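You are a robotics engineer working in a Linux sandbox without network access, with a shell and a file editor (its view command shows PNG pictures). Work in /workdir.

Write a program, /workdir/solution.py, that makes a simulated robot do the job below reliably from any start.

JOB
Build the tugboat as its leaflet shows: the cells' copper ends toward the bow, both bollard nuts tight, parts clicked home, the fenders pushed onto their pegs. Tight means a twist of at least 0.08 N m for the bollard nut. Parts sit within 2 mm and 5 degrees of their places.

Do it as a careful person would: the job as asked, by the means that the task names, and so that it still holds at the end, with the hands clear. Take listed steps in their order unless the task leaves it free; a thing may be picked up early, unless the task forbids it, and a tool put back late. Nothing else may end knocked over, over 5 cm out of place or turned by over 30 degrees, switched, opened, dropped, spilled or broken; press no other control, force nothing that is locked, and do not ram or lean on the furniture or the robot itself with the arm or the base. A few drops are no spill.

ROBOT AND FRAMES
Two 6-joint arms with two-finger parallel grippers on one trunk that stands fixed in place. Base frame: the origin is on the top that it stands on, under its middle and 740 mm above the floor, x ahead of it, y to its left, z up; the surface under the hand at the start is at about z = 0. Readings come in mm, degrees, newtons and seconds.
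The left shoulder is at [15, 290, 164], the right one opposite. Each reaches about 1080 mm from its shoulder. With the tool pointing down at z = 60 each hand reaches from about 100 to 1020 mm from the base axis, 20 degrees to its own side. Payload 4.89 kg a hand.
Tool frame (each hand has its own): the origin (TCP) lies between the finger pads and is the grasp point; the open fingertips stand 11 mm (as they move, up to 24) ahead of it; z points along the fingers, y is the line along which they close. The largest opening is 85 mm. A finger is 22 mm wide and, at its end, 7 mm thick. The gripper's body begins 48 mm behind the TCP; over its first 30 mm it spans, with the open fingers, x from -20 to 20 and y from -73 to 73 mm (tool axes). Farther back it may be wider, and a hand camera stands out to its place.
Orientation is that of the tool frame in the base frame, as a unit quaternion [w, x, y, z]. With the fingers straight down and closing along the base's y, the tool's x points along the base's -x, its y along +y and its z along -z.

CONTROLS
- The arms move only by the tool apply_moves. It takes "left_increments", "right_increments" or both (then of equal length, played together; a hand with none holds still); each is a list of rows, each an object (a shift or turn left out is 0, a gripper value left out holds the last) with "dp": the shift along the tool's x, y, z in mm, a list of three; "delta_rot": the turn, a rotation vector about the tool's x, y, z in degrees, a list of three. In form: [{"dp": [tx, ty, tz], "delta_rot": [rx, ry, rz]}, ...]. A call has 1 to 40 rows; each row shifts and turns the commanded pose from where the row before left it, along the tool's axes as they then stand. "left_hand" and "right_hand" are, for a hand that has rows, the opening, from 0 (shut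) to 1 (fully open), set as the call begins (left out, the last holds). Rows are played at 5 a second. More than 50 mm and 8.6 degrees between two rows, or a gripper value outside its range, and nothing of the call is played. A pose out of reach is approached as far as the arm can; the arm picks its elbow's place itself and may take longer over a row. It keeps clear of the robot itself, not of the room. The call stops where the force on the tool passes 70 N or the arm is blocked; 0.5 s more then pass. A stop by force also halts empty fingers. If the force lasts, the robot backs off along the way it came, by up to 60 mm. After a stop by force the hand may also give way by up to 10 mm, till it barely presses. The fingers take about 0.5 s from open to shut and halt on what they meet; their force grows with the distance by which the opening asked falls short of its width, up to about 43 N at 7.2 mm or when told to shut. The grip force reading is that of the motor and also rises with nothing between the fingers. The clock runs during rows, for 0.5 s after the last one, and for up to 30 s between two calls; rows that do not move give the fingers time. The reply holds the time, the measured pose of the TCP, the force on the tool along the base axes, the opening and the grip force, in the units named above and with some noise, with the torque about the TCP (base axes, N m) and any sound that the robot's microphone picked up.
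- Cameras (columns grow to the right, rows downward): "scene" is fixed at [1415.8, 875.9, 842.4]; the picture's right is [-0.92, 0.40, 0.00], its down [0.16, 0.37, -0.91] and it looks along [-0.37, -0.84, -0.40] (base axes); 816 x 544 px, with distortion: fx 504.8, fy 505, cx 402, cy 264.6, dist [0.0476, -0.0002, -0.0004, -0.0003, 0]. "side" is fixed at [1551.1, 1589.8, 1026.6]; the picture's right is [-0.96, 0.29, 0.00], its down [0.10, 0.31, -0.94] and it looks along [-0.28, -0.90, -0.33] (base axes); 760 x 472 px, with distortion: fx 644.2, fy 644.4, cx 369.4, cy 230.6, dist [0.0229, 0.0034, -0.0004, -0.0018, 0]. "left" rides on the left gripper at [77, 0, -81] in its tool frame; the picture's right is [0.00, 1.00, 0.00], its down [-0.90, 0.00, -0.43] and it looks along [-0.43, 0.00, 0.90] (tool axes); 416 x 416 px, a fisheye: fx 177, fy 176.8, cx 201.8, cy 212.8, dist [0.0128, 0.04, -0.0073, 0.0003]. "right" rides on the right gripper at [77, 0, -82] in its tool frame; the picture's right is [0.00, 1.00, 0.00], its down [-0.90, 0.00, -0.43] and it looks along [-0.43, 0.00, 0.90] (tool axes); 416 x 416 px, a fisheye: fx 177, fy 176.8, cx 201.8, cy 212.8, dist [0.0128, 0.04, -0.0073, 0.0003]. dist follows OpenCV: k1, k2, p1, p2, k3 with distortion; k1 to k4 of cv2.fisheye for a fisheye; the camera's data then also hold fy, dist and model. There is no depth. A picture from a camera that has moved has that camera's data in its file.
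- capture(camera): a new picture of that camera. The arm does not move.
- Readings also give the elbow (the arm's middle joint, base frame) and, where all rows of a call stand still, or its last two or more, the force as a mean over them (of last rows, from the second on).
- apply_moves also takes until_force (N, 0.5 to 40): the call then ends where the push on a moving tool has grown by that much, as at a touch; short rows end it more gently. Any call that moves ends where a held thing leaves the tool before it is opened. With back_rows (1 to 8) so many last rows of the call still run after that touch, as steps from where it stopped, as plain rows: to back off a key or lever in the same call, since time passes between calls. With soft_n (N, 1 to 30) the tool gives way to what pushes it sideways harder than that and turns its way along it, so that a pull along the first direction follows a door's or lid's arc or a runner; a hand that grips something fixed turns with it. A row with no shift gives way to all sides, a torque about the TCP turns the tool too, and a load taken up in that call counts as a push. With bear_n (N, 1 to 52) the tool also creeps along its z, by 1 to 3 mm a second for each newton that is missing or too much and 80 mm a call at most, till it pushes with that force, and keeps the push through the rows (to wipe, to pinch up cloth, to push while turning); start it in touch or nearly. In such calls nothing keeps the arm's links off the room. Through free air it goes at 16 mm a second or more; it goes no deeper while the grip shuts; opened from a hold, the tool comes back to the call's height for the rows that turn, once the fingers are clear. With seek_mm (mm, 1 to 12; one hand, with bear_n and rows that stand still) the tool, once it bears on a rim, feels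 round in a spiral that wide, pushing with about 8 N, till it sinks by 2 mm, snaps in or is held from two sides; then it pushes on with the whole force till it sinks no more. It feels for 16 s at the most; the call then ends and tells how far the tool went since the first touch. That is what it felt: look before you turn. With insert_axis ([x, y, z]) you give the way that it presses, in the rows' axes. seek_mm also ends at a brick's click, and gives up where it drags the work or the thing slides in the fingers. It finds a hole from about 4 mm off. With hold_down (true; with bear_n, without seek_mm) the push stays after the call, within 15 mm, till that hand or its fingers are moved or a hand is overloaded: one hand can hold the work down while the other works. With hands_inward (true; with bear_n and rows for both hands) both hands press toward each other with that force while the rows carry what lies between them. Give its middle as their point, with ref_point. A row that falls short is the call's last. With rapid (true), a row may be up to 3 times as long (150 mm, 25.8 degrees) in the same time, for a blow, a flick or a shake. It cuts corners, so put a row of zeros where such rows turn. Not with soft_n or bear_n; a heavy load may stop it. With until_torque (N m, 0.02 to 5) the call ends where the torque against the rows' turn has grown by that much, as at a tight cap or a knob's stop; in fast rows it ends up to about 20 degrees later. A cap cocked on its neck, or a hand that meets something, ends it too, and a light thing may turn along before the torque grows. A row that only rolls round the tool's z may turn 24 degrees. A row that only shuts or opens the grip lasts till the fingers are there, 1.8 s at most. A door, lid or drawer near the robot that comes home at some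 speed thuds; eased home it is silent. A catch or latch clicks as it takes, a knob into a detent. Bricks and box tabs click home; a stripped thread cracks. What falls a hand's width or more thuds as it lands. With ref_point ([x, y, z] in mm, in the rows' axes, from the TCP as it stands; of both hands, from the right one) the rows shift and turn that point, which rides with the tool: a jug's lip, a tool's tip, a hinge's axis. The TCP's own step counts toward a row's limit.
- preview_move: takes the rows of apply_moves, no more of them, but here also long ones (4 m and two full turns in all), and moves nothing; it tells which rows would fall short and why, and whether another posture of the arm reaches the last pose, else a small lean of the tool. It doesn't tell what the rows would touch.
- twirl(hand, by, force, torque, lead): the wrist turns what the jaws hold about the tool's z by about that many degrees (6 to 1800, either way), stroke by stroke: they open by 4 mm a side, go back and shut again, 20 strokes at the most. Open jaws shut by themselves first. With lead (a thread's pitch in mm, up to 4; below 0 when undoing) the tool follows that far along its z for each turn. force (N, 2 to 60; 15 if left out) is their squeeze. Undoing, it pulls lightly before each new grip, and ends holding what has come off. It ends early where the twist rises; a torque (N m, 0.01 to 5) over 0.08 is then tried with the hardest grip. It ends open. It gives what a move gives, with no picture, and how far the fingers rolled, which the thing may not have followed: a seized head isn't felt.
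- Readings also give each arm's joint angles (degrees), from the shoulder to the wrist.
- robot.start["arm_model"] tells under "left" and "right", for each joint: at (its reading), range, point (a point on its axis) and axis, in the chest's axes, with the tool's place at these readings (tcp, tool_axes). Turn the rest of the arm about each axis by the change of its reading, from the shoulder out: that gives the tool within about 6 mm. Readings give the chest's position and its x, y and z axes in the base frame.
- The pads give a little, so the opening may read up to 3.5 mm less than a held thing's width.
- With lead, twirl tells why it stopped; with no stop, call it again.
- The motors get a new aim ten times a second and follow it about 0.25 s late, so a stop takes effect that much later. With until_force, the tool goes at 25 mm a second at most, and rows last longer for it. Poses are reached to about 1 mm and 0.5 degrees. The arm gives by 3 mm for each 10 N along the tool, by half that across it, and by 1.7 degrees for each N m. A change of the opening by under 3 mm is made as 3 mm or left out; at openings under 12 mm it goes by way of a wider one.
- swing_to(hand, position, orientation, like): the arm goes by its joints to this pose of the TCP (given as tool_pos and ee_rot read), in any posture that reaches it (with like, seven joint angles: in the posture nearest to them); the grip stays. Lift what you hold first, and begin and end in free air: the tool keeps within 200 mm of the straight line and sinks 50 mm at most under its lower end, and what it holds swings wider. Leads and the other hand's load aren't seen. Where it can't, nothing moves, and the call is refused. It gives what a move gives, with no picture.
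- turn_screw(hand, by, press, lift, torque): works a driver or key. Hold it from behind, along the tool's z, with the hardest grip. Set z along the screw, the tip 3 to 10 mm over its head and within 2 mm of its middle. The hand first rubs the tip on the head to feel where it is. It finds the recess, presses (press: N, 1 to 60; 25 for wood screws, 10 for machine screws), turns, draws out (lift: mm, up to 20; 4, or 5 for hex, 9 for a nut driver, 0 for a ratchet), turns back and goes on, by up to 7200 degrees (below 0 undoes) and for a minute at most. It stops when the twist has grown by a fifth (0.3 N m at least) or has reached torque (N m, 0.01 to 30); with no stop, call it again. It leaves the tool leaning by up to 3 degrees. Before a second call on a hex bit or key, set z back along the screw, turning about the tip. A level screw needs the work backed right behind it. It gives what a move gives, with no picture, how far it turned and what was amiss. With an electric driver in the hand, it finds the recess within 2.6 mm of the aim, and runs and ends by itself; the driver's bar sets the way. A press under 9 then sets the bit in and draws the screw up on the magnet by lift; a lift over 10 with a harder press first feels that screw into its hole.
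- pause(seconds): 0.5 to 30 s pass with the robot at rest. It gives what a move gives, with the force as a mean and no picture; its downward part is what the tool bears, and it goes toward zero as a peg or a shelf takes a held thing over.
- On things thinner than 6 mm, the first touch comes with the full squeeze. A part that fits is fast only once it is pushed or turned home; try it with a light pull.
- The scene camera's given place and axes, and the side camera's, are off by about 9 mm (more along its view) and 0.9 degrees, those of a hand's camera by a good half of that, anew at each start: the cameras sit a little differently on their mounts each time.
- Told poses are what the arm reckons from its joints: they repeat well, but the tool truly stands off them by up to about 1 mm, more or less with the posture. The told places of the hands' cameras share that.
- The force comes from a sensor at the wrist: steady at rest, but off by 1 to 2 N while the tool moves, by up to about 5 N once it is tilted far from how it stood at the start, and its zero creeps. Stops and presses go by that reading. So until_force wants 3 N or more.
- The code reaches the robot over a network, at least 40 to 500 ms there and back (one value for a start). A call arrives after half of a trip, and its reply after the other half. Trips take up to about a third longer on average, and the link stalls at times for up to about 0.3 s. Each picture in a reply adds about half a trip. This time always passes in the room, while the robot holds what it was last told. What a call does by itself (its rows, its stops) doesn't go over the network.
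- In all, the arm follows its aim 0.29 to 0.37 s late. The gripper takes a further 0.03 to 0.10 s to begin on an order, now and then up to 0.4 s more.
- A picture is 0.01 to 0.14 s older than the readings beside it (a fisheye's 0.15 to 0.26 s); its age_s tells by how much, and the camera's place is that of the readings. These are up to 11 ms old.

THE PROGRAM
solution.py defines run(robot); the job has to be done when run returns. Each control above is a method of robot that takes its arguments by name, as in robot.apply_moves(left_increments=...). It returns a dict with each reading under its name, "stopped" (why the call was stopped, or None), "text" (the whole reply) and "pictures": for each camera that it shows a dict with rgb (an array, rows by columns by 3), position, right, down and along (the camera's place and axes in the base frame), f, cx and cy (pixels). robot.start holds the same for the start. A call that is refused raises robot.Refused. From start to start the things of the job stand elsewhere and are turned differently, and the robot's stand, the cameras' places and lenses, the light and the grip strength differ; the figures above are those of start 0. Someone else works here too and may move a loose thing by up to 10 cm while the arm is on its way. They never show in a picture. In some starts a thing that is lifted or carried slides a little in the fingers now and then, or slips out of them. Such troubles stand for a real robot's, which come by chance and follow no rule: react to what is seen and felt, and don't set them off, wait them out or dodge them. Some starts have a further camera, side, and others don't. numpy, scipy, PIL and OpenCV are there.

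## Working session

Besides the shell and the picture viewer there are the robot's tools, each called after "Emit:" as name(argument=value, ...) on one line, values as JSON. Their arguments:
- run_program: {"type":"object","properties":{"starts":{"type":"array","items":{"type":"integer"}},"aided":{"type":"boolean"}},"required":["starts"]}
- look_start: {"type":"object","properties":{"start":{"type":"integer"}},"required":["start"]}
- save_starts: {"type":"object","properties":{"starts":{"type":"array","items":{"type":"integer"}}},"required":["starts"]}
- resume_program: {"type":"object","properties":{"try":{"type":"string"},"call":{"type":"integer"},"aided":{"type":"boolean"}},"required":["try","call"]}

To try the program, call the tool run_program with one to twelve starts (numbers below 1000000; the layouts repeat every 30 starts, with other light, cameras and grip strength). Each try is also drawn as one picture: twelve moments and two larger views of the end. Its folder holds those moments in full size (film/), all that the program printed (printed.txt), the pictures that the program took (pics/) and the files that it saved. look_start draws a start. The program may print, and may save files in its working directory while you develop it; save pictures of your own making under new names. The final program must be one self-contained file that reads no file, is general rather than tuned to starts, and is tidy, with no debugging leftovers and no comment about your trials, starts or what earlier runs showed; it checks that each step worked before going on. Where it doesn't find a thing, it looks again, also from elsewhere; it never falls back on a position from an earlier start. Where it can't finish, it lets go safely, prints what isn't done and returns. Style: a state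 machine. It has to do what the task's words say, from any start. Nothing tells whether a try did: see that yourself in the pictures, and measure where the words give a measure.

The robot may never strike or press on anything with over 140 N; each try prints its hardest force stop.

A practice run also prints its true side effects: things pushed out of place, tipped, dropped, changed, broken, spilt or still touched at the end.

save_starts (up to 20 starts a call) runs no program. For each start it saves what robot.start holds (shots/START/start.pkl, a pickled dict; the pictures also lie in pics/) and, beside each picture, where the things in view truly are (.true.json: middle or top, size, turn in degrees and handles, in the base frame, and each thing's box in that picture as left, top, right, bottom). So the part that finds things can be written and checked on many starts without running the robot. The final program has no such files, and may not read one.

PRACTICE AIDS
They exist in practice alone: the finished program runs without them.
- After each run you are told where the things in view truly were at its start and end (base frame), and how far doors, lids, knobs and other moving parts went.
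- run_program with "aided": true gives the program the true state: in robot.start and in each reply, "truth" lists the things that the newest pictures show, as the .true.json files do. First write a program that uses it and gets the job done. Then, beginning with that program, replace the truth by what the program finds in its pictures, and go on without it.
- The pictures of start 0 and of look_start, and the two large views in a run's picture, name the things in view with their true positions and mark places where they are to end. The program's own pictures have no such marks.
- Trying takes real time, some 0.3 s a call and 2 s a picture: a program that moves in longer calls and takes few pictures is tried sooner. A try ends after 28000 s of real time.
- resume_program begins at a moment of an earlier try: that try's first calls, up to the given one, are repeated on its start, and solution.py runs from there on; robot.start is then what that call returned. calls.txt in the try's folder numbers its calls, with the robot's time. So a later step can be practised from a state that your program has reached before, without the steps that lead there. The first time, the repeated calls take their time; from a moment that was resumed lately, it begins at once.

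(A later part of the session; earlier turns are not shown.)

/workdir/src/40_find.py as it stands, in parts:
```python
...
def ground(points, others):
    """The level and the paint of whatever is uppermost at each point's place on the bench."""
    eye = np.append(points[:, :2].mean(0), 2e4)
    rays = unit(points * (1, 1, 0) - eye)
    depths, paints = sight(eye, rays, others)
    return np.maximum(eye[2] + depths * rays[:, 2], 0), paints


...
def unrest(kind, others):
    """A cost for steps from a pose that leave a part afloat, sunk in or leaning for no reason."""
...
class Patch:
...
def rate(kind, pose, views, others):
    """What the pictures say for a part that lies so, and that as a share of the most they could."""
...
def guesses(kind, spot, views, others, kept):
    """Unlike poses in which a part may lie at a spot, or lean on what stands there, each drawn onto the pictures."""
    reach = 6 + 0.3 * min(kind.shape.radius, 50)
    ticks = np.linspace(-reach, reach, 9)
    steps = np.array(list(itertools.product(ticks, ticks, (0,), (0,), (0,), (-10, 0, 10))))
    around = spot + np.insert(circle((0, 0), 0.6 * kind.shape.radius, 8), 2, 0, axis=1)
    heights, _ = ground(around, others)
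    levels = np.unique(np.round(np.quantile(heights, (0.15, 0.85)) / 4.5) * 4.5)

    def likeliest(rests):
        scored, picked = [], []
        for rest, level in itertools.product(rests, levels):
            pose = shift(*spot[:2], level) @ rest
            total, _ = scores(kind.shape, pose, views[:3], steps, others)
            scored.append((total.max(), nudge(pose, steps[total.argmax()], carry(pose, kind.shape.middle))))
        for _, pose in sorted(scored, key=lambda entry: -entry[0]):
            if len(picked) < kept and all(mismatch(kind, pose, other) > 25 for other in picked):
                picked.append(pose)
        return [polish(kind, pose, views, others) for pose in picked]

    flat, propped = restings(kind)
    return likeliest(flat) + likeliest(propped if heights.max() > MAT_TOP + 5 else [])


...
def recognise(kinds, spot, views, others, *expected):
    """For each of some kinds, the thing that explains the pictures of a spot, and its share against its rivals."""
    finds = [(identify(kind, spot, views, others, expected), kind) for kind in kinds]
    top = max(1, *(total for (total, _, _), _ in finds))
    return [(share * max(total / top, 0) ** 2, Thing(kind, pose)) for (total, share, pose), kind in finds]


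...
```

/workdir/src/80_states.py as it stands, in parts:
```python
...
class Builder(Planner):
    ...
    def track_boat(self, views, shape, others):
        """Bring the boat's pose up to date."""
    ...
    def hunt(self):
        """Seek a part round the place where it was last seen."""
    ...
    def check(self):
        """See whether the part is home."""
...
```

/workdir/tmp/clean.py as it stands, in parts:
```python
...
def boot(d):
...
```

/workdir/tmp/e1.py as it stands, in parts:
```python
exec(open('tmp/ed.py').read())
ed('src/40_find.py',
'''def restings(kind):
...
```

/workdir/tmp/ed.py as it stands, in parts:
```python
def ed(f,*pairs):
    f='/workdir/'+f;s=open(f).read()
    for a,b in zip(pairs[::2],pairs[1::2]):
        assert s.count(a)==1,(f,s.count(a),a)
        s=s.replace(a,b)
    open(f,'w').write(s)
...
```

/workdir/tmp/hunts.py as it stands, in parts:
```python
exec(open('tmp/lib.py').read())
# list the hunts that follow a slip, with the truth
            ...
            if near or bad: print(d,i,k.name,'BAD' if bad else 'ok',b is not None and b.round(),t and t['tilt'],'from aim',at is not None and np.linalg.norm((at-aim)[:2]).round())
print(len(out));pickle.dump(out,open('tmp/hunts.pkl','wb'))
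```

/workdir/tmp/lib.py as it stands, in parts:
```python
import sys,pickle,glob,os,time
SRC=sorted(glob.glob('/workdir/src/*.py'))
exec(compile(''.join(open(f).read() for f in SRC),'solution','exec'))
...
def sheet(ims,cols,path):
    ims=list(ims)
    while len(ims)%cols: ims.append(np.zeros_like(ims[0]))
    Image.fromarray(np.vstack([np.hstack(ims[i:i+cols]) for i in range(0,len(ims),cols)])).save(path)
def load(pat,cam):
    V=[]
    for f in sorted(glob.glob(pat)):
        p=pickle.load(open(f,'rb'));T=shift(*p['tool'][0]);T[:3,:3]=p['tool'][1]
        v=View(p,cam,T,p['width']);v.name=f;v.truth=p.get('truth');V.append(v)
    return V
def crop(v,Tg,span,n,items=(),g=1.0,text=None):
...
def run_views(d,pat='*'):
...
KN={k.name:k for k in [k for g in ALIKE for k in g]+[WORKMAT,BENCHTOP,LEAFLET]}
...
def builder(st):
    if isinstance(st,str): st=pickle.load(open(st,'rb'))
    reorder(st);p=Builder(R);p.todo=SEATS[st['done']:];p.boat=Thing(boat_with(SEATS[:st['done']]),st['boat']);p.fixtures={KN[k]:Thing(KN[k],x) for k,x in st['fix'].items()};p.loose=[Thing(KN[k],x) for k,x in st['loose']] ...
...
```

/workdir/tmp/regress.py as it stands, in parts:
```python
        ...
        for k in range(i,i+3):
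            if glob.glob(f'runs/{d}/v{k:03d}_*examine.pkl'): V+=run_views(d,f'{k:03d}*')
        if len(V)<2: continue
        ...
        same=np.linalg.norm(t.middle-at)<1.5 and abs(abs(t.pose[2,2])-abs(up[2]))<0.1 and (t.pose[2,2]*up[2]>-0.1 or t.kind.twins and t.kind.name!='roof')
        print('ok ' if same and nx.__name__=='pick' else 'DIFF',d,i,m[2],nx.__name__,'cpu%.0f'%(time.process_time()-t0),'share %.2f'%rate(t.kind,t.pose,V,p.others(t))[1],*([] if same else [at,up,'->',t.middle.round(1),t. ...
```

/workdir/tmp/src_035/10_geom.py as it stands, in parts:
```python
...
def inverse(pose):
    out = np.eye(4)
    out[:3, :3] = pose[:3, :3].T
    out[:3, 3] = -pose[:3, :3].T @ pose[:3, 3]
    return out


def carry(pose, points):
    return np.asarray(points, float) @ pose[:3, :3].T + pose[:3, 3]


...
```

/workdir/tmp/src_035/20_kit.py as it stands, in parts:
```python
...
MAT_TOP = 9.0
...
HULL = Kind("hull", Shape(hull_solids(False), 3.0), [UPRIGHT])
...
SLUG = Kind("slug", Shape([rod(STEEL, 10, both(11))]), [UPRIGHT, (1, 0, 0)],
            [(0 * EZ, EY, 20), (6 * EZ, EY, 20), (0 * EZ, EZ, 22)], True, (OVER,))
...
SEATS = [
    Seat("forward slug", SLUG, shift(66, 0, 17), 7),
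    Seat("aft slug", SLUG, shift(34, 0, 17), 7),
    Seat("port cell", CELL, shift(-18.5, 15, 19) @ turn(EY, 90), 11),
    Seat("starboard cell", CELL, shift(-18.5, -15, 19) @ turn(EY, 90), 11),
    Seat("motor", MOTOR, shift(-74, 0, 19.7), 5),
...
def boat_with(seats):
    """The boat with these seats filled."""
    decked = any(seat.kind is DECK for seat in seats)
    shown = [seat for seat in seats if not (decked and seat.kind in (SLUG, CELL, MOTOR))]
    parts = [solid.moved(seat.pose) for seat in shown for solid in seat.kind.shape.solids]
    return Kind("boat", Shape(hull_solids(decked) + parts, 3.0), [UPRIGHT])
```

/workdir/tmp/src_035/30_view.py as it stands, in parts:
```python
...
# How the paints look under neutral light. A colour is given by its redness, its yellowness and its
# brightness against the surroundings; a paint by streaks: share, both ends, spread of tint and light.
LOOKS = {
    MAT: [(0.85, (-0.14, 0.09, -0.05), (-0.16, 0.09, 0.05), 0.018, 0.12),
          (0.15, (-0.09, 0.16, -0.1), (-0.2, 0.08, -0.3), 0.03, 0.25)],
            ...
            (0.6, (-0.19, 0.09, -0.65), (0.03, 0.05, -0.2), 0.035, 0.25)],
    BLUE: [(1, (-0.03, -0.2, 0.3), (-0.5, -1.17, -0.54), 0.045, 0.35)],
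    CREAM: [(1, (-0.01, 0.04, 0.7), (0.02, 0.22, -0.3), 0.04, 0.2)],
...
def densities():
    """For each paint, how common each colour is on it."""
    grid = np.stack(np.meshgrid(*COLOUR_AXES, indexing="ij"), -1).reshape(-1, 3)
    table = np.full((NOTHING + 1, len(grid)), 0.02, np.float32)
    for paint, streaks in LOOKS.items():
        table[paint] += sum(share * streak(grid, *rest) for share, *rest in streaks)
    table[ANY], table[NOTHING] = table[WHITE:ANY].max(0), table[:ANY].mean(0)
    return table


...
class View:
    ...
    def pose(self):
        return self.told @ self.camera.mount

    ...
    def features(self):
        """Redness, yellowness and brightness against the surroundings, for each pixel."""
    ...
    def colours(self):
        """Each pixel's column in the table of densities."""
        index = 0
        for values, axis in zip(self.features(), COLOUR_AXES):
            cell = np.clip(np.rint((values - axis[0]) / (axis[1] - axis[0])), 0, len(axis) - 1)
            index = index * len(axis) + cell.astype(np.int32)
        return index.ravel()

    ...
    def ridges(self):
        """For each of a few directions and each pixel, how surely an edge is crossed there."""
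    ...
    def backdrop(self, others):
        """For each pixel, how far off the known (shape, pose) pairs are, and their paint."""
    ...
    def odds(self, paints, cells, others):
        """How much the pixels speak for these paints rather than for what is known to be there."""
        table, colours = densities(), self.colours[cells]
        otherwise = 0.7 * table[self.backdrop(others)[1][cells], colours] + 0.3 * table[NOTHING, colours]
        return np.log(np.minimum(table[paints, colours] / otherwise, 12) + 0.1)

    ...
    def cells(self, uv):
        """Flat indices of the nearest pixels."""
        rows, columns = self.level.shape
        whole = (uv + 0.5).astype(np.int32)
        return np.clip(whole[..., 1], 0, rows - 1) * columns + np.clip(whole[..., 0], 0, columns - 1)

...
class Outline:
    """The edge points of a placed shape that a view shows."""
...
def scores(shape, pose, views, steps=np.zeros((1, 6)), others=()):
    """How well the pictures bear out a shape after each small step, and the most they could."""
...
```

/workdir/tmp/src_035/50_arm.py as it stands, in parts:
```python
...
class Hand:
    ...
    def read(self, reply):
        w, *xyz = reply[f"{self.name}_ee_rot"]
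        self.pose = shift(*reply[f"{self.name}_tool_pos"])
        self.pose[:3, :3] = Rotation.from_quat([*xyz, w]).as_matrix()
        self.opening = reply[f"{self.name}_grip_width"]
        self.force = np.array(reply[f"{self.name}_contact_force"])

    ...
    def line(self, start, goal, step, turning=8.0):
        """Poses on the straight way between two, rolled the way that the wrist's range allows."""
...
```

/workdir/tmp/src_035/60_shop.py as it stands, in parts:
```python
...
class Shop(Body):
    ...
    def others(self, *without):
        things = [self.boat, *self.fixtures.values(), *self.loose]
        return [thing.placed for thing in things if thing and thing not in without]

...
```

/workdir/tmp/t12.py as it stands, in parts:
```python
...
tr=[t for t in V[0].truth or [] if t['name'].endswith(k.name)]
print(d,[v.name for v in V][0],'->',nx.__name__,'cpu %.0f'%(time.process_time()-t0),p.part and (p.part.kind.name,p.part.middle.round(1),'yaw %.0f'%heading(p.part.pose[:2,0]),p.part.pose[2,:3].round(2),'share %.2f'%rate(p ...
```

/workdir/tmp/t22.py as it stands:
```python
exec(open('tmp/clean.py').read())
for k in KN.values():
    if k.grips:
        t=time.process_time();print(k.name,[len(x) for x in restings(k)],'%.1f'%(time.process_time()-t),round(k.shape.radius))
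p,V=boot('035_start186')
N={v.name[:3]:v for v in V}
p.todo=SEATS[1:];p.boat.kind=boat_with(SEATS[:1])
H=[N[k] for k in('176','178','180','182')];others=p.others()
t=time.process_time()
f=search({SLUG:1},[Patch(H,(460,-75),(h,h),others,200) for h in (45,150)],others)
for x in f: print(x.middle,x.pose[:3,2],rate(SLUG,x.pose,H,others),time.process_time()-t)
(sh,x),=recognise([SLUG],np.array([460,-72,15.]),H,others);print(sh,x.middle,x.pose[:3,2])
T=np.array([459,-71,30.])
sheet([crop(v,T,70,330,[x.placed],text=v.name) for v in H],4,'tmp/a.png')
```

```bash
cd /workdir && export OMP_NUM_THREADS=1 OPENBLAS_NUM_THREADS=1 && cat > tmp/rehunt.py <<'E'
# rehunt.py SRCDIR OUT [kinds] : replay the recorded hunts
import sys
exec(open('tmp/lib.py').read().replace("/workdir/src/",f"/workdir/{sys.argv[1]}/"))
Hs=pickle.load(open('tmp/hunts.pkl','rb'));out=open(sys.argv[2],'w')
for h in Hs:
    if len(sys.argv)>3 and h['kind'] not in sys.argv[3].split(','): continue
    if not (h['near'] or h['bad'] or len(sys.argv)>4): continue
    V=[]
    for k in range(h['i'],h['i']+4):
        if glob.glob(f"runs/{h['d']}/v{k:03d}_*hunt.pkl"): V+=run_views(h['d'],f'{k:03d}*')
    p=builder(V[0].state);p.look=lambda *a,**k:V;p.hand=p.right;p.last_seen=h['aim'];p.part=None
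    t=time.process_time();nx=p.hunt();x=p.part
    at=np.array(h['true']['centre']) if h['true'] else h['got']
    err=np.linalg.norm(x.middle-at) if x and at is not None else -1
    b=carry(inverse(p.boat.pose),at).round() if at is not None else None
    print(h['d'],h['i'],h['kind'],'BAD' if err<0 or err>5 else 'ok ','err %.1f'%err,'share %.2f'%(rate(x.kind,x.pose,V,p.others(x))[1] if x else 0),'at',b,'off %.0f'%(np.linalg.norm((at-h['aim'])[:2]) if at is not None else -1),'tilt',h['true'] and h['true']['tilt'],'cpu %.0f'%(time.process_time()-t),file=out,flush=True)
E
(timeout 560 python tmp/rehunt.py tmp/src_035 tmp/h_old.txt &) ; timeout 560 python tmp/rehunt.py src tmp/h_new.txt; wc -l tmp/h_old.txt tmp/h_new.txt; paste -d'\n' tmp/h_old.txt tmp/h_new.txt | awk 'NR%2{o=$0;next}{print o; n=split($0,a," "); sub(/ at .*cpu/," cpu"); sub(/^[^ ]+ [^ ]+ /,"      new: "); print}' | paste - - | cut -c1-190
```

```text
  52 tmp/h_old.txt
  25 tmp/h_new.txt
  77 total
022_start45 197 smokestack BAD err -1.0 share 0.00 at [-508. -740. -736.] off 666 tilt 90 cpu 3	      new: smokestack BAD err -1.0 share 0.00 cpu 5
025_start50 228 fender ok  err 1.1 share 0.81 at [-126.   37.   14.] off 50 tilt 90 cpu 1	      new: fender ok  err 1.0 share 0.80 cpu 1
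026_start35 90 motor ok  err 1.2 share 0.52 at [-73.   1.  21.] off 2 tilt 7 cpu 20	      new: motor ok  err 1.2 share 0.52 cpu 63
027_start60 53 slug ok  err 0.8 share 0.66 at [124. -28.  10.] off 19 tilt 90 cpu 1	      new: slug ok  err 0.8 share 0.66 cpu 1
027_start60 87 cell ok  err 1.0 share 0.65 at [-118.  -49.    7.] off 47 tilt 92 cpu 2	      new: cell ok  err 1.1 share 0.65 cpu 2
027_start60 95 cell ok  err 1.3 share 0.61 at [-116.  -38.    7.] off 10 tilt 107 cpu 1	      new: cell ok  err 1.3 share 0.61 cpu 2
027_start60 102 cell ok  err 1.1 share 0.70 at [-25.  -6.  19.] off 105 tilt 88 cpu 1	      new: cell ok  err 1.1 share 0.70 cpu 3
027_start60 118 cell ok  err 0.5 share 0.74 at [-35. -20.  27.] off 17 tilt 103 cpu 1	      new: cell ok  err 0.5 share 0.73 cpu 2
027_start60 127 cell ok  err 1.9 share 0.60 at [-18. -15.  24.] off 1 tilt 101 cpu 1	      new: cell ok  err 2.5 share 0.61 cpu 2
027_start60 143 motor BAD err -1.0 share 0.00 at [-348. -207.    1.] off 203 tilt 90 cpu 17	      new: motor BAD err -1.0 share 0.00 cpu 53
027_start60 181 motor BAD err -1.0 share 0.00 at [-93. -24.  31.] off 30 tilt 127 cpu 19	      new: motor BAD err -1.0 share 0.00 cpu 75
027_start60 270 deck ok  err 1.9 share 0.57 at [-0.  0. 50.] off 1 tilt 1 cpu 2	      new: deck ok  err 1.9 share 0.57 cpu 7
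027_start60 279 deck ok  err 2.8 share 0.72 at [  6. -98.  29.] off 71 tilt 16 cpu 2	      new: deck BAD err 10.5 share 0.60 cpu 4
027_start62 60 slug ok  err 2.8 share 0.56 at [-85. -55.  10.] off 75 tilt 90 cpu 1	      new: slug ok  err 2.8 share 0.56 cpu 2
027_start62 121 cell ok  err 1.0 share 0.72 at [-126.  -49.    7.] off 74 tilt 10 cpu 1	      new: cell ok  err 1.0 share 0.72 cpu 2
027_start62 153 motor ok  err 2.3 share 0.54 at [-130.  -45.    8.] off 29 tilt 0 cpu 1	      new: motor ok  err 2.3 share 0.54 cpu 1
027_start63 72 nut BAD err 146.2 share 0.52 at [  32. -190.    9.] off 187 tilt 180 cpu 11	      new: nut BAD err 146.5 share 0.51 cpu 25
027_start63 136 cabin ok  err 1.2 share 0.18 at [12.  1. 67.] off 0 tilt 0 cpu 24	      new: cabin ok  err 1.2 share 0.18 cpu 88
027_start63 191 wheelhouse BAD err -1.0 share 0.00 at [ 270. -825. -726.] off 859 tilt 0 cpu 47	      new: wheelhouse BAD err -1.0 share 0.00 cpu 150
027_start64 40 slug ok  err 1.8 share 0.60 at [-250.  -31.   10.] off 95 tilt 90 cpu 1	      new: slug ok  err 1.8 share 0.60 cpu 2
027_start64 109 slug ok  err 2.2 share 0.68 at [-84. -68.  11.] off 12 tilt 180 cpu 1	      new: slug ok  err 2.2 share 0.68 cpu 1
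027_start64 142 cell BAD err 112.0 share 0.71 at [-191.  -84.    7.] off 57 tilt 144 cpu 1	      new: cell ok  err 1.7 share 0.83 cpu 1
027_start64 191 cell ok  err 1.7 share 0.74 at [-128.  -25.    7.] off 26 tilt 103 cpu 1	      new: cell ok  err 1.8 share 0.77 cpu 2
027_start64 206 cell ok  err 1.9 share 0.75 at [-24. -25.  25.] off 11 tilt 68 cpu 1	      new: cell ok  err 1.6 share 0.80 cpu 2
027_start64 238 motor ok  err 1.7 share 0.50 at [-130.  -51.    8.] off 37 tilt 0 cpu 23	      new: motor ok  err 1.8 share 0.49 cpu 55
027_start64 246 motor ok  err 2.1 share 0.53 at [-130.  -51.    8.] off 2 tilt 0 cpu 20	
027_start64 264 deck BAD err 10.7 share 0.59 at [   3. -106.   28.] off 5 tilt 14 cpu 2	
027_start64 276 deck BAD err 17.4 share 0.47 at [  -3. -105.   29.] off 5 tilt 15 cpu 5	
027_start64 285 deck BAD err 26.4 share 0.34 at [  1. -31.  53.] off 31 tilt 12 cpu 4	
027_start65 147 wheelhouse ok  err 0.6 share 0.80 at [ 98. -55.  21.] off 18 tilt 90 cpu 2	
027_start65 171 stack ring ok  err 4.1 share 0.59 at [-15. -50.  13.] off 50 tilt None cpu 1	
027_start65 223 roof BAD err -1.0 share 0.00 at None off -1 tilt None cpu 8	
027_start65 249 roof ok  err 0.1 share 0.62 at [84. -1. 61.] off 53 tilt None cpu 1	
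027_start66 48 slug BAD err 86.0 share 0.23 at [-63.  30.  16.] off 62 tilt 90 cpu 9	
027_start66 234 deck ok  err 2.6 share 0.90 at [ -0. -35.  53.] off 35 tilt 12 cpu 2	
027_start66 242 deck BAD err 41.8 share 0.23 at [  0. -40.  49.] off 70 tilt 0 cpu 3	
027_start67 83 nut BAD err -1.0 share 0.00 at [ 328. -478. -734.] off 279 tilt 180 cpu 9	
027_start68 50 nut BAD err 130.4 share 0.48 at [95.  0. 60.] off 1 tilt 0 cpu 11	
027_start68 59 nut ok  err 2.1 share 0.55 at [107.  -9.  59.] off 15 tilt 0 cpu 10	
027_start68 190 smokestack BAD err -1.0 share 0.00 at [-190. -549. -727.] off 477 tilt 180 cpu 10	
027_start68 292 wheelhouse ok  err 1.9 share 0.50 at [31. -1. 94.] off 1 tilt 0 cpu 41	
027_start68 316 mast ok  err 0.1 share 0.81 at [ 29. -69.   7.] off 37 tilt None cpu 1	
027_start69 58 nut BAD err 151.4 share 0.75 at [ 179. -148.    9.] off 69 tilt 0 cpu 1	
027_start69 174 wheelhouse ok  err 1.1 share 0.49 at [31.  1. 94.] off 1 tilt 0 cpu 38	
027_start69 199 stack ring ok  err 1.2 share 0.56 at [ -1. -49.  -0.] off 92 tilt None cpu 1	
027_start71 199 stack ring ok  err 0.1 share 0.52 at [ 72. -23.  51.] off 26 tilt None cpu 9	
027_start71 210 stack ring ok  err 0.7 share 0.50 at [ 72. -21.  52.] off 3 tilt None cpu 9	
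027_start71 304 fender ok  err 1.5 share 0.81 at [-111.   67.    6.] off 53 tilt 180 cpu 1	
028_start121 91 deck ok  err 1.8 share 0.78 at [   1. -127.   17.] off 18 tilt 0 cpu 2	
032_start172 83 motor ok  err 0.5 share 0.54 at [-133.  -40.    8.] off 12 tilt 180 cpu 19	
032_start174 162 roof ok  err 0.7 share 0.69 at [83. -6. 65.] off 22 tilt None cpu 1	
034_start7 45 deck ok  err 2.5 share 0.92 at [  -2. -113.   16.] off 3 tilt 10 cpu 2	
```

```bash
cd /workdir && export OMP_NUM_THREADS=1 OPENBLAS_NUM_THREADS=1 && pkill -f rehunt.py; cat > tmp/t24.py <<'E'
exec(open('tmp/clean.py').read())
def split(shape,pose,v,others):
    edge=Outline(shape,pose,v,others);cells=v.cells(edge.uv)
    way=np.rint(np.arctan2(edge.across[:,1],edge.across[:,0])/np.pi*8).astype(int)
    w,bar=edge.length*np.where(edge.contrast,1,.5),np.where(edge.contrast,.4,.25)
    e=(v.ridges[way%8,cells]/255-bar)@w;em=(1-bar)@w
    t,m=scores(shape,pose,[v],others=others);return 'edge %.0f/%.0f colour %.0f/%.0f'%(e,em,t[0]-e,m-em)
def oddsmap(v,T,others,span=110,n=260):
    full=v.odds(np.array([[STEEL]]),np.arange(v.level.size),others)[0].reshape(v.level.shape)
    im=np.dstack([np.clip(full,0,2.5)*100,np.clip(full,0,2.5)*100,np.clip(-full,0,2.5)*100]).astype(np.uint8)
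    keep=v.rgb;v.rgb=im;c=crop(v,T,span,n);v.rgb=keep;return c
cases=[]
p,V=boot('035_start186');N={v.name[:3]:v for v in V}
p.todo=SEATS[1:];p.boat.kind=boat_with(SEATS[:1]);H=[N[k] for k in('176','178','180','182')]
p.track_boat(H,p.boat.kind.shape,p.others(p.boat));cases.append((p,H,SLUG,np.array([459,-71,30.])))
for h in pickle.load(open('tmp/hunts.pkl','rb')):
    if (h['d'],h['i']) in(('027_start60',181),('027_start66',48)):
        V=[]
        for k in range(h['i'],h['i']+4): V+=run_views(h['d'],f'{k:03d}*')
        cases.append((builder(V[0].state),V,KN[h['kind']],np.array(h['true']['centre'])))
ims=[]
for p,H,k,T in cases:
    o=p.others();(sh,x),=recognise([k],T*(1,1,0),H,o);print(k.name,sh,x.middle-T,x.pose[:3,2],unrest(k,o)(x.pose,np.zeros((1,6))))
    for v in H: print('  ',split(k.shape,x.pose,v,o))
    ims+=[crop(v,T,110,200,[x.placed]) for v in H]+[oddsmap(v,T,o,110,200) for v in H]
sheet(ims,8,'tmp/a.png')
E
timeout 500 python tmp/t24.py
```

```text
slug 0.03337953027625954 [ 0.36 -0.6   0.13] [-0.3   0.63  0.72] [0.07]
   edge 19/55 colour -7/59
   edge 28/59 colour -9/64
   edge 33/63 colour -52/67
   edge 33/54 colour 7/59
motor -0.0 [ 0.74 -0.85 -3.53] [-0.96  0.27  0.04] [0.2]
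   edge 24/103 colour -22/83
   edge -0/100 colour 4/93
   edge 45/125 colour 11/99
   edge 32/122 colour 2/90
slug 0.030263052856033805 [-0.58 -0.71 -0.2 ] [ 0.99 -0.13  0.01] [0.14]
   edge 19/37 colour 7/37
   edge 33/55 colour -34/60
   edge 17/55 colour -15/59
   edge 15/41 colour 23/44
```

View /workdir/tmp/a.png

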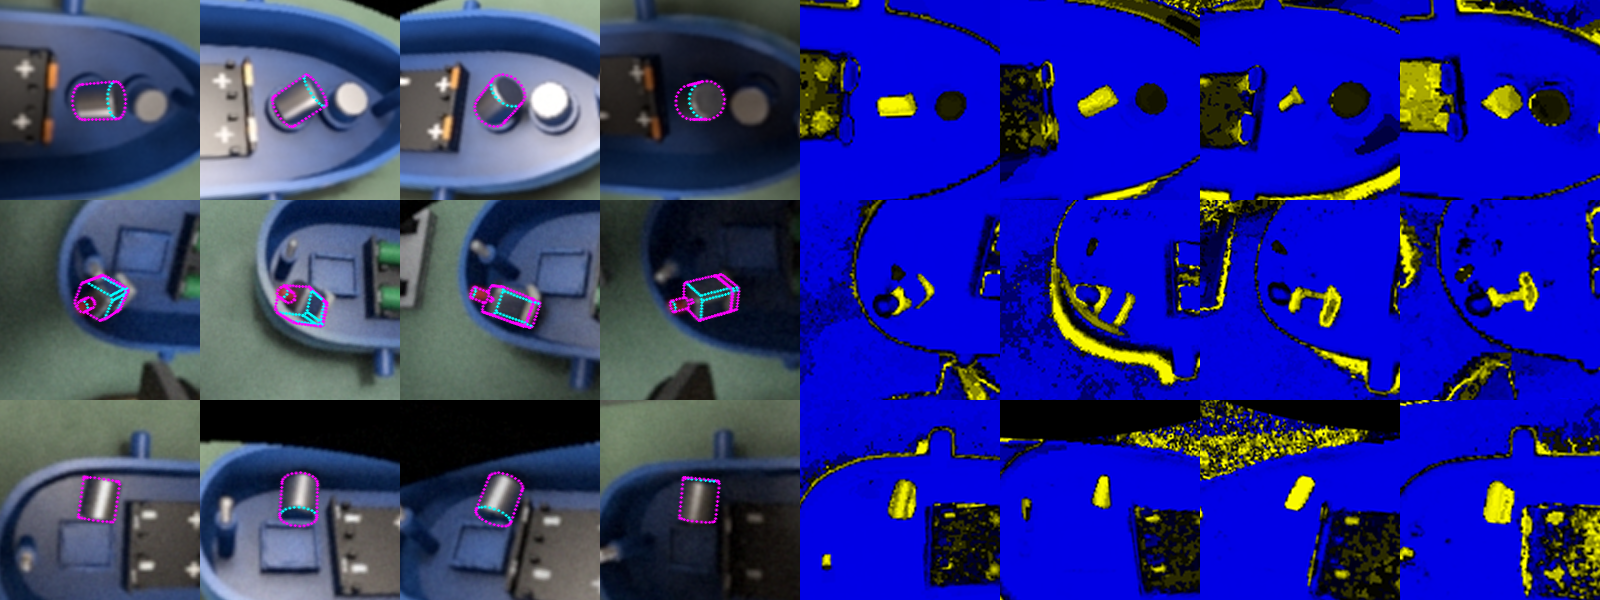

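```bash
cd /workdir && export OMP_NUM_THREADS=1 OPENBLAS_NUM_THREADS=1 && grep -n "STEEL.*range\|range(.*)$" src/10_geom.py | head; grep -n "NOTHING" src/10_geom.py; ls runs/032_start172 | grep pkl | head -70 | tr '\n' ' '; cat > tmp/t25.py <<'E'
exec(open('tmp/clean.py').read())
# colours of steel against the hull, and of the hull itself
def pix(v,items,others):
    d0,p0=(a.copy() for a in v.backdrop(others));d1,p1=v.backdrop(others+items)
    sh=v.level.shape;F=np.dstack(v.features())
    st=cv2.erode(((p1==STEEL)&(p0==BLUE)).reshape(sh).astype(np.uint8),np.ones((3,3)))>0
    bl=cv2.erode((p1==BLUE).reshape(sh).astype(np.uint8),np.ones((5,5)))>0
    return F[st],F[bl][::25]
S,B,D=[],[],[]
for d in sorted(glob.glob('runs/029_*')+glob.glob('runs/032_*')):
    d=os.path.basename(d)
    for f in sorted(glob.glob(f'runs/{d}/v*check.pkl'))[:12]:
        st=pickle.load(open(f,'rb'))['state']
        if st['done'] not in (1,4): continue
        v,=run_views(d,os.path.basename(f)[1:4]+'*');p=builder(v.state)
        o=[(HULL.shape,p.boat.pose)]+p.others(p.boat)
        s,b=pix(v,[(s.kind.shape,p.boat.pose@s.pose) for s in SEATS[:st['done']+1]],o);S.append(s[::max(1,len(s)//200)]);B.append(b)
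cases=[]
p,V=boot('035_start186');N={v.name[:3]:v for v in V}
p.todo=SEATS[1:];p.boat.kind=boat_with(SEATS[:1]);H=[N[k] for k in('176','178','180','182')]
p.track_boat(H,p.boat.kind.shape,p.others(p.boat));cases.append((p,H,SLUG,np.array([459,-71,30.])))
for h in pickle.load(open('tmp/hunts.pkl','rb')):
    if (h['d'],h['i']) in(('027_start66',48),):
        V=[]
        for k in range(h['i'],h['i']+4): V+=run_views(h['d'],f'{k:03d}*')
        cases.append((builder(V[0].state),V,KN[h['kind']],np.array(h['true']['centre'])))
for p,H,k,T in cases:
    o=p.others();(sh,x),=recognise([k],T*(1,1,0),H,o)
    for v in H: D.append(pix(v,[x.placed],o)[0])
S,B,D=map(np.concatenate,(S,B,D));print(len(S),len(B),len(D));pickle.dump((S,B,D),open('tmp/steel.pkl','wb'))
ims=[]
for X in (S,D,B):
    for (a,ra),(b,rb) in (((1,(-1.3,.4)),(0,(-.7,.3))),((1,(-1.3,.4)),(2,(-1.5,1.2)))):
        h=np.histogram2d(X[:,b],X[:,a],(100,170),(rb,ra))[0][::-1];h=np.sqrt(h/h.max())*255
        im=cv2.resize(np.dstack([h]*3).astype(np.uint8),(680,330),interpolation=0)
        for t in np.arange(-1.2,.41,.2): x=int((t-ra[0])/1.7*680);cv2.line(im,(x,320),(x,330),(255,0,0));cv2.putText(im,'%.1f'%t,(x-12,316),0,.35,(255,255,0))
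        for t in np.arange(-1.4,1.2,.2): y=int((rb[1]-t)/(rb[1]-rb[0])*330);cv2.putText(im,'%.1f'%t,(2,y+4),0,.35,(255,255,0))
        ims.append(im)
sheet(ims,2,'tmp/a.png')
E
timeout 560 python tmp/t25.py
```

```text
7: NOTHING) = range(16)
103:    steps = np.radians(phase + np.arange(sides) * 360 / sides)
7: NOTHING) = range(16)
179:        return depth, np.where(np.isfinite(depth), self.paints[first], NOTHING)
v000_l_find_hull.pkl v001_l_find_hull.pkl v002_r_find_hull.pkl v003_r_find_hull.pkl v004_l_calibrate.pkl v005_l_calibrate.pkl v006_l_calibrate.pkl v007_l_calibrate.pkl v008_l_calibrate.pkl v009_l_calibrate.pkl v010_l_calibrate.pkl v011_r_calibrate.pkl v012_r_calibrate.pkl v013_r_calibrate.pkl v014_r_calibrate.pkl v015_r_calibrate.pkl v016_r_calibrate.pkl v017_r_calibrate.pkl v018_r_survey.pkl v019_r_survey.pkl v020_r_survey.pkl v021_r_survey.pkl v022_r_survey.pkl v023_r_survey.pkl v024_r_survey.pkl v025_r_survey.pkl v026_r_survey.pkl v027_l_survey.pkl v028_l_survey.pkl v029_l_survey.pkl v030_l_survey.pkl v031_l_survey.pkl v032_l_survey.pkl v033_l_survey.pkl v034_l_survey.pkl v035_l_survey.pkl v036_r_examine.pkl v037_r_examine.pkl v038_r_make_room.pkl v039_r_make_room.pkl v040_r_examine.pkl v041_r_examine.pkl v042_r_examine.pkl v043_r_pick.pkl v044_r_align.pkl v045_r_align.pkl v046_r_check.pkl v047_r_check.pkl v048_r_check.pkl v049_r_check.pkl v050_r_examine.pkl v051_r_examine.pkl v052_r_examine.pkl v053_r_pick.pkl v054_r_align.pkl v055_r_align.pkl v056_r_check.pkl v057_r_check.pkl v058_r_check.pkl v059_r_check.pkl v060_r_examine.pkl v061_r_examine.pkl v062_r_examine.pkl v063_r_examine.pkl v064_r_examine.pkl v065_r_examine.pkl v066_r_pick.pkl v067_r_align.pkl v068_r_align.pkl v069_r_check.pkl 21740 73849 2612
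```

View /workdir/tmp/a.png

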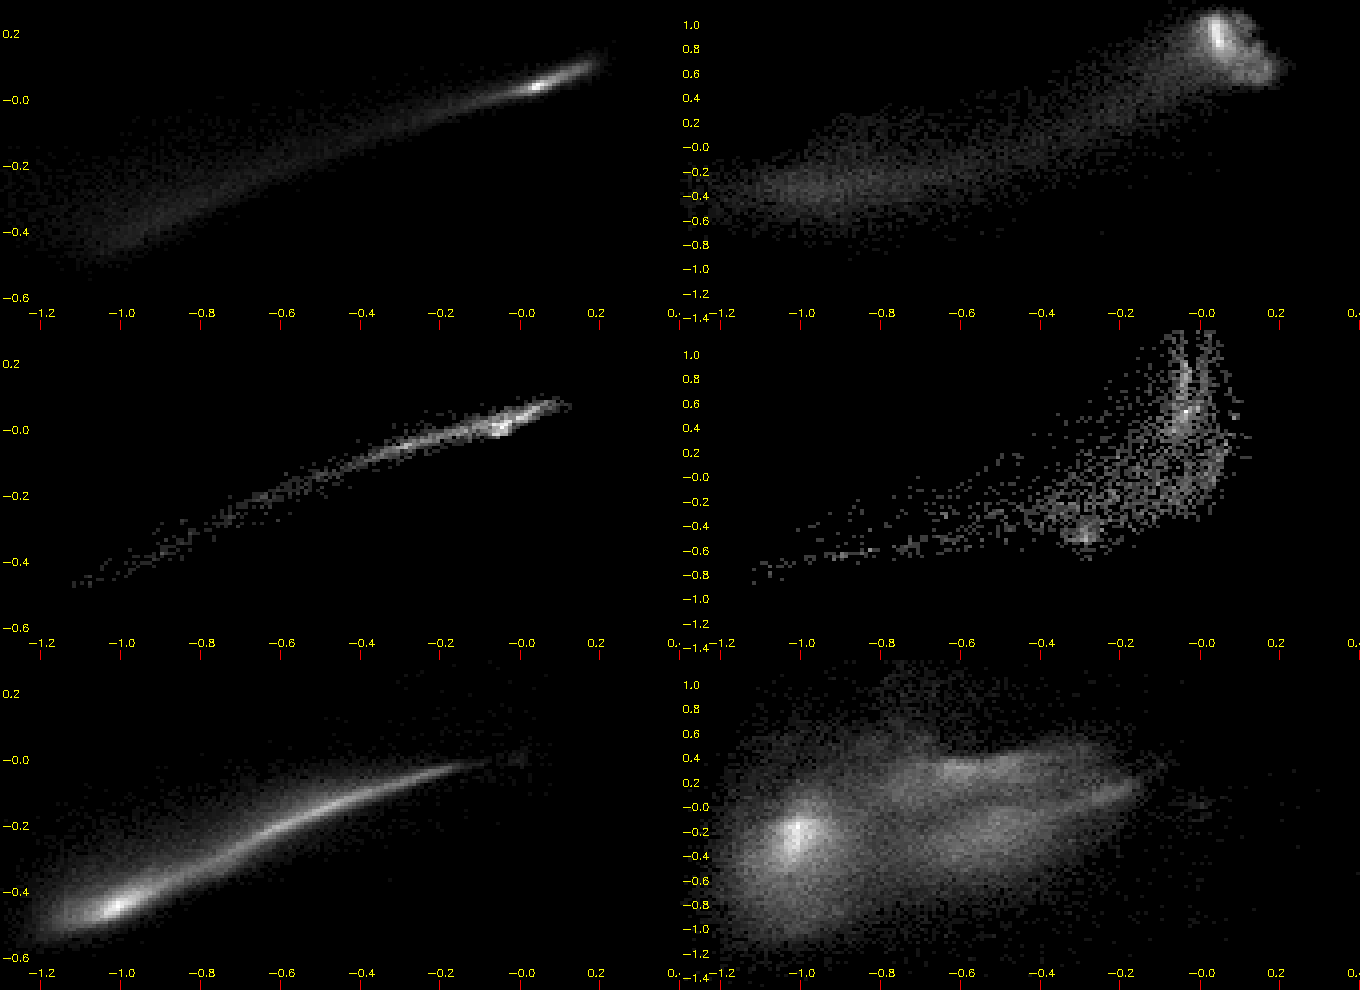

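```bash
cd /workdir && export OMP_NUM_THREADS=1 OPENBLAS_NUM_THREADS=1 && sed -n 1,10p src/10_geom.py; cat > tmp/e2.py <<'E'
exec(open('tmp/ed.py').read())
ed('src/10_geom.py',' NOTHING) = range(16)',' NOTHING, MIRRORED) = range(17)')
ed('src/30_view.py',
'''    BLUE: [(1, (-0.03''','''    MIRRORED: [(0.4, (0.06, 0.1, 0.95), (0, -0.08, 0.1), 0.03, 0.3),
               (0.25, (0.05, 0.03, -0.1), (-0.08, -0.35, -0.4), 0.025, 0.22),
               (0.35, (-0.05, -0.25, 0.1), (-0.5, -1.17, -0.54), 0.045, 0.35)],
    BLUE: [(1, (-0.03''',
'''a paint by streaks: share, both ends, spread of tint and light.
''','''a paint by streaks: share, both ends, spread of tint and light.
# Steel that is seen against the hull mirrors its blue.
''',
'np.full((NOTHING + 1, len(grid))','np.full((MIRRORED + 1, len(grid))',
'''        table, colours = densities(), self.colours[cells]
        otherwise = 0.7 * table[self.backdrop(others)[1][cells], colours] + 0.3 * table[NOTHING, colours]
''','''        table, colours, behind = densities(), self.colours[cells], self.backdrop(others)[1][cells]
        paints = np.where((paints == STEEL) & (behind == BLUE), MIRRORED, paints)
        otherwise = 0.7 * table[behind, colours] + 0.3 * table[NOTHING, colours]
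''')
ed('src/40_find.py','    heights, _ = ground(around, others)','    heights, paints = ground(around, others)',
'likeliest(propped if heights.max() > MAT_TOP + 5 else [])','likeliest([] if np.isin(paints, (MAT, BENCH, GREY)).all() else propped)')
E
python tmp/e2.py; (timeout 560 python tmp/rehunt.py src tmp/h_new.txt slug,motor &); timeout 500 python tmp/t24.py; timeout 300 python tmp/t22.py | tail -2;  timeout 500 python tmp/t24.py >/dev/null; sleep 100; cat tmp/h_new.txt
```

```text
# ---------------------------------------------------------------------------------------------
# Poses and solids
# ---------------------------------------------------------------------------------------------

EX, EY, EZ = np.eye(3)
(MAT, BENCH, WHITE, BLACK, YELLOW, RED, GREEN, COPPER, TAN, STEEL, BLUE, CREAM, GREY, WOOD, ANY,
 NOTHING) = range(16)


def unit(v):
slug 0.5677670087684077 [ 0.51 -0.94 -0.37] [-0.28  0.67  0.68] [0.08]
   edge 18/55 colour 44/59
   edge 24/58 colour 53/63
   edge 38/63 colour 57/68
   edge 31/54 colour 54/59
motor 0.3324312360231273 [-0.48  0.18 -2.92] [-0.33  0.68  0.65] [0.09]
   edge 29/109 colour 50/93
   edge 5/116 colour 70/111
   edge 43/143 colour 104/123
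   edge 32/124 colour 52/85
slug 0.377272605455717 [-0.79 -0.03  0.65] [-0.01 -0.    1.  ] [0.]
   edge 5/43 colour 46/47
   edge 27/59 colour 26/64
   edge 12/57 colour 15/62
   edge 6/50 colour 37/55
[459.33 -71.21  30.56] [-0.34  0.74  0.58] (np.float64(276.1817461842266), np.float64(0.559416619814921)) 2.313857798000001
0.5715004357750239 [459.21 -71.1   30.2 ] [-0.33  0.75  0.57]
026_start35 90 motor ok  err 1.0 share 0.57 at [-73.   1.  21.] off 2 tilt 7 cpu 7
027_start60 53 slug ok  err 0.8 share 0.66 at [124. -28.  10.] off 19 tilt 90 cpu 1
027_start60 143 motor BAD err 319.1 share 0.13 at [-348. -207.    1.] off 203 tilt 90 cpu 45
```

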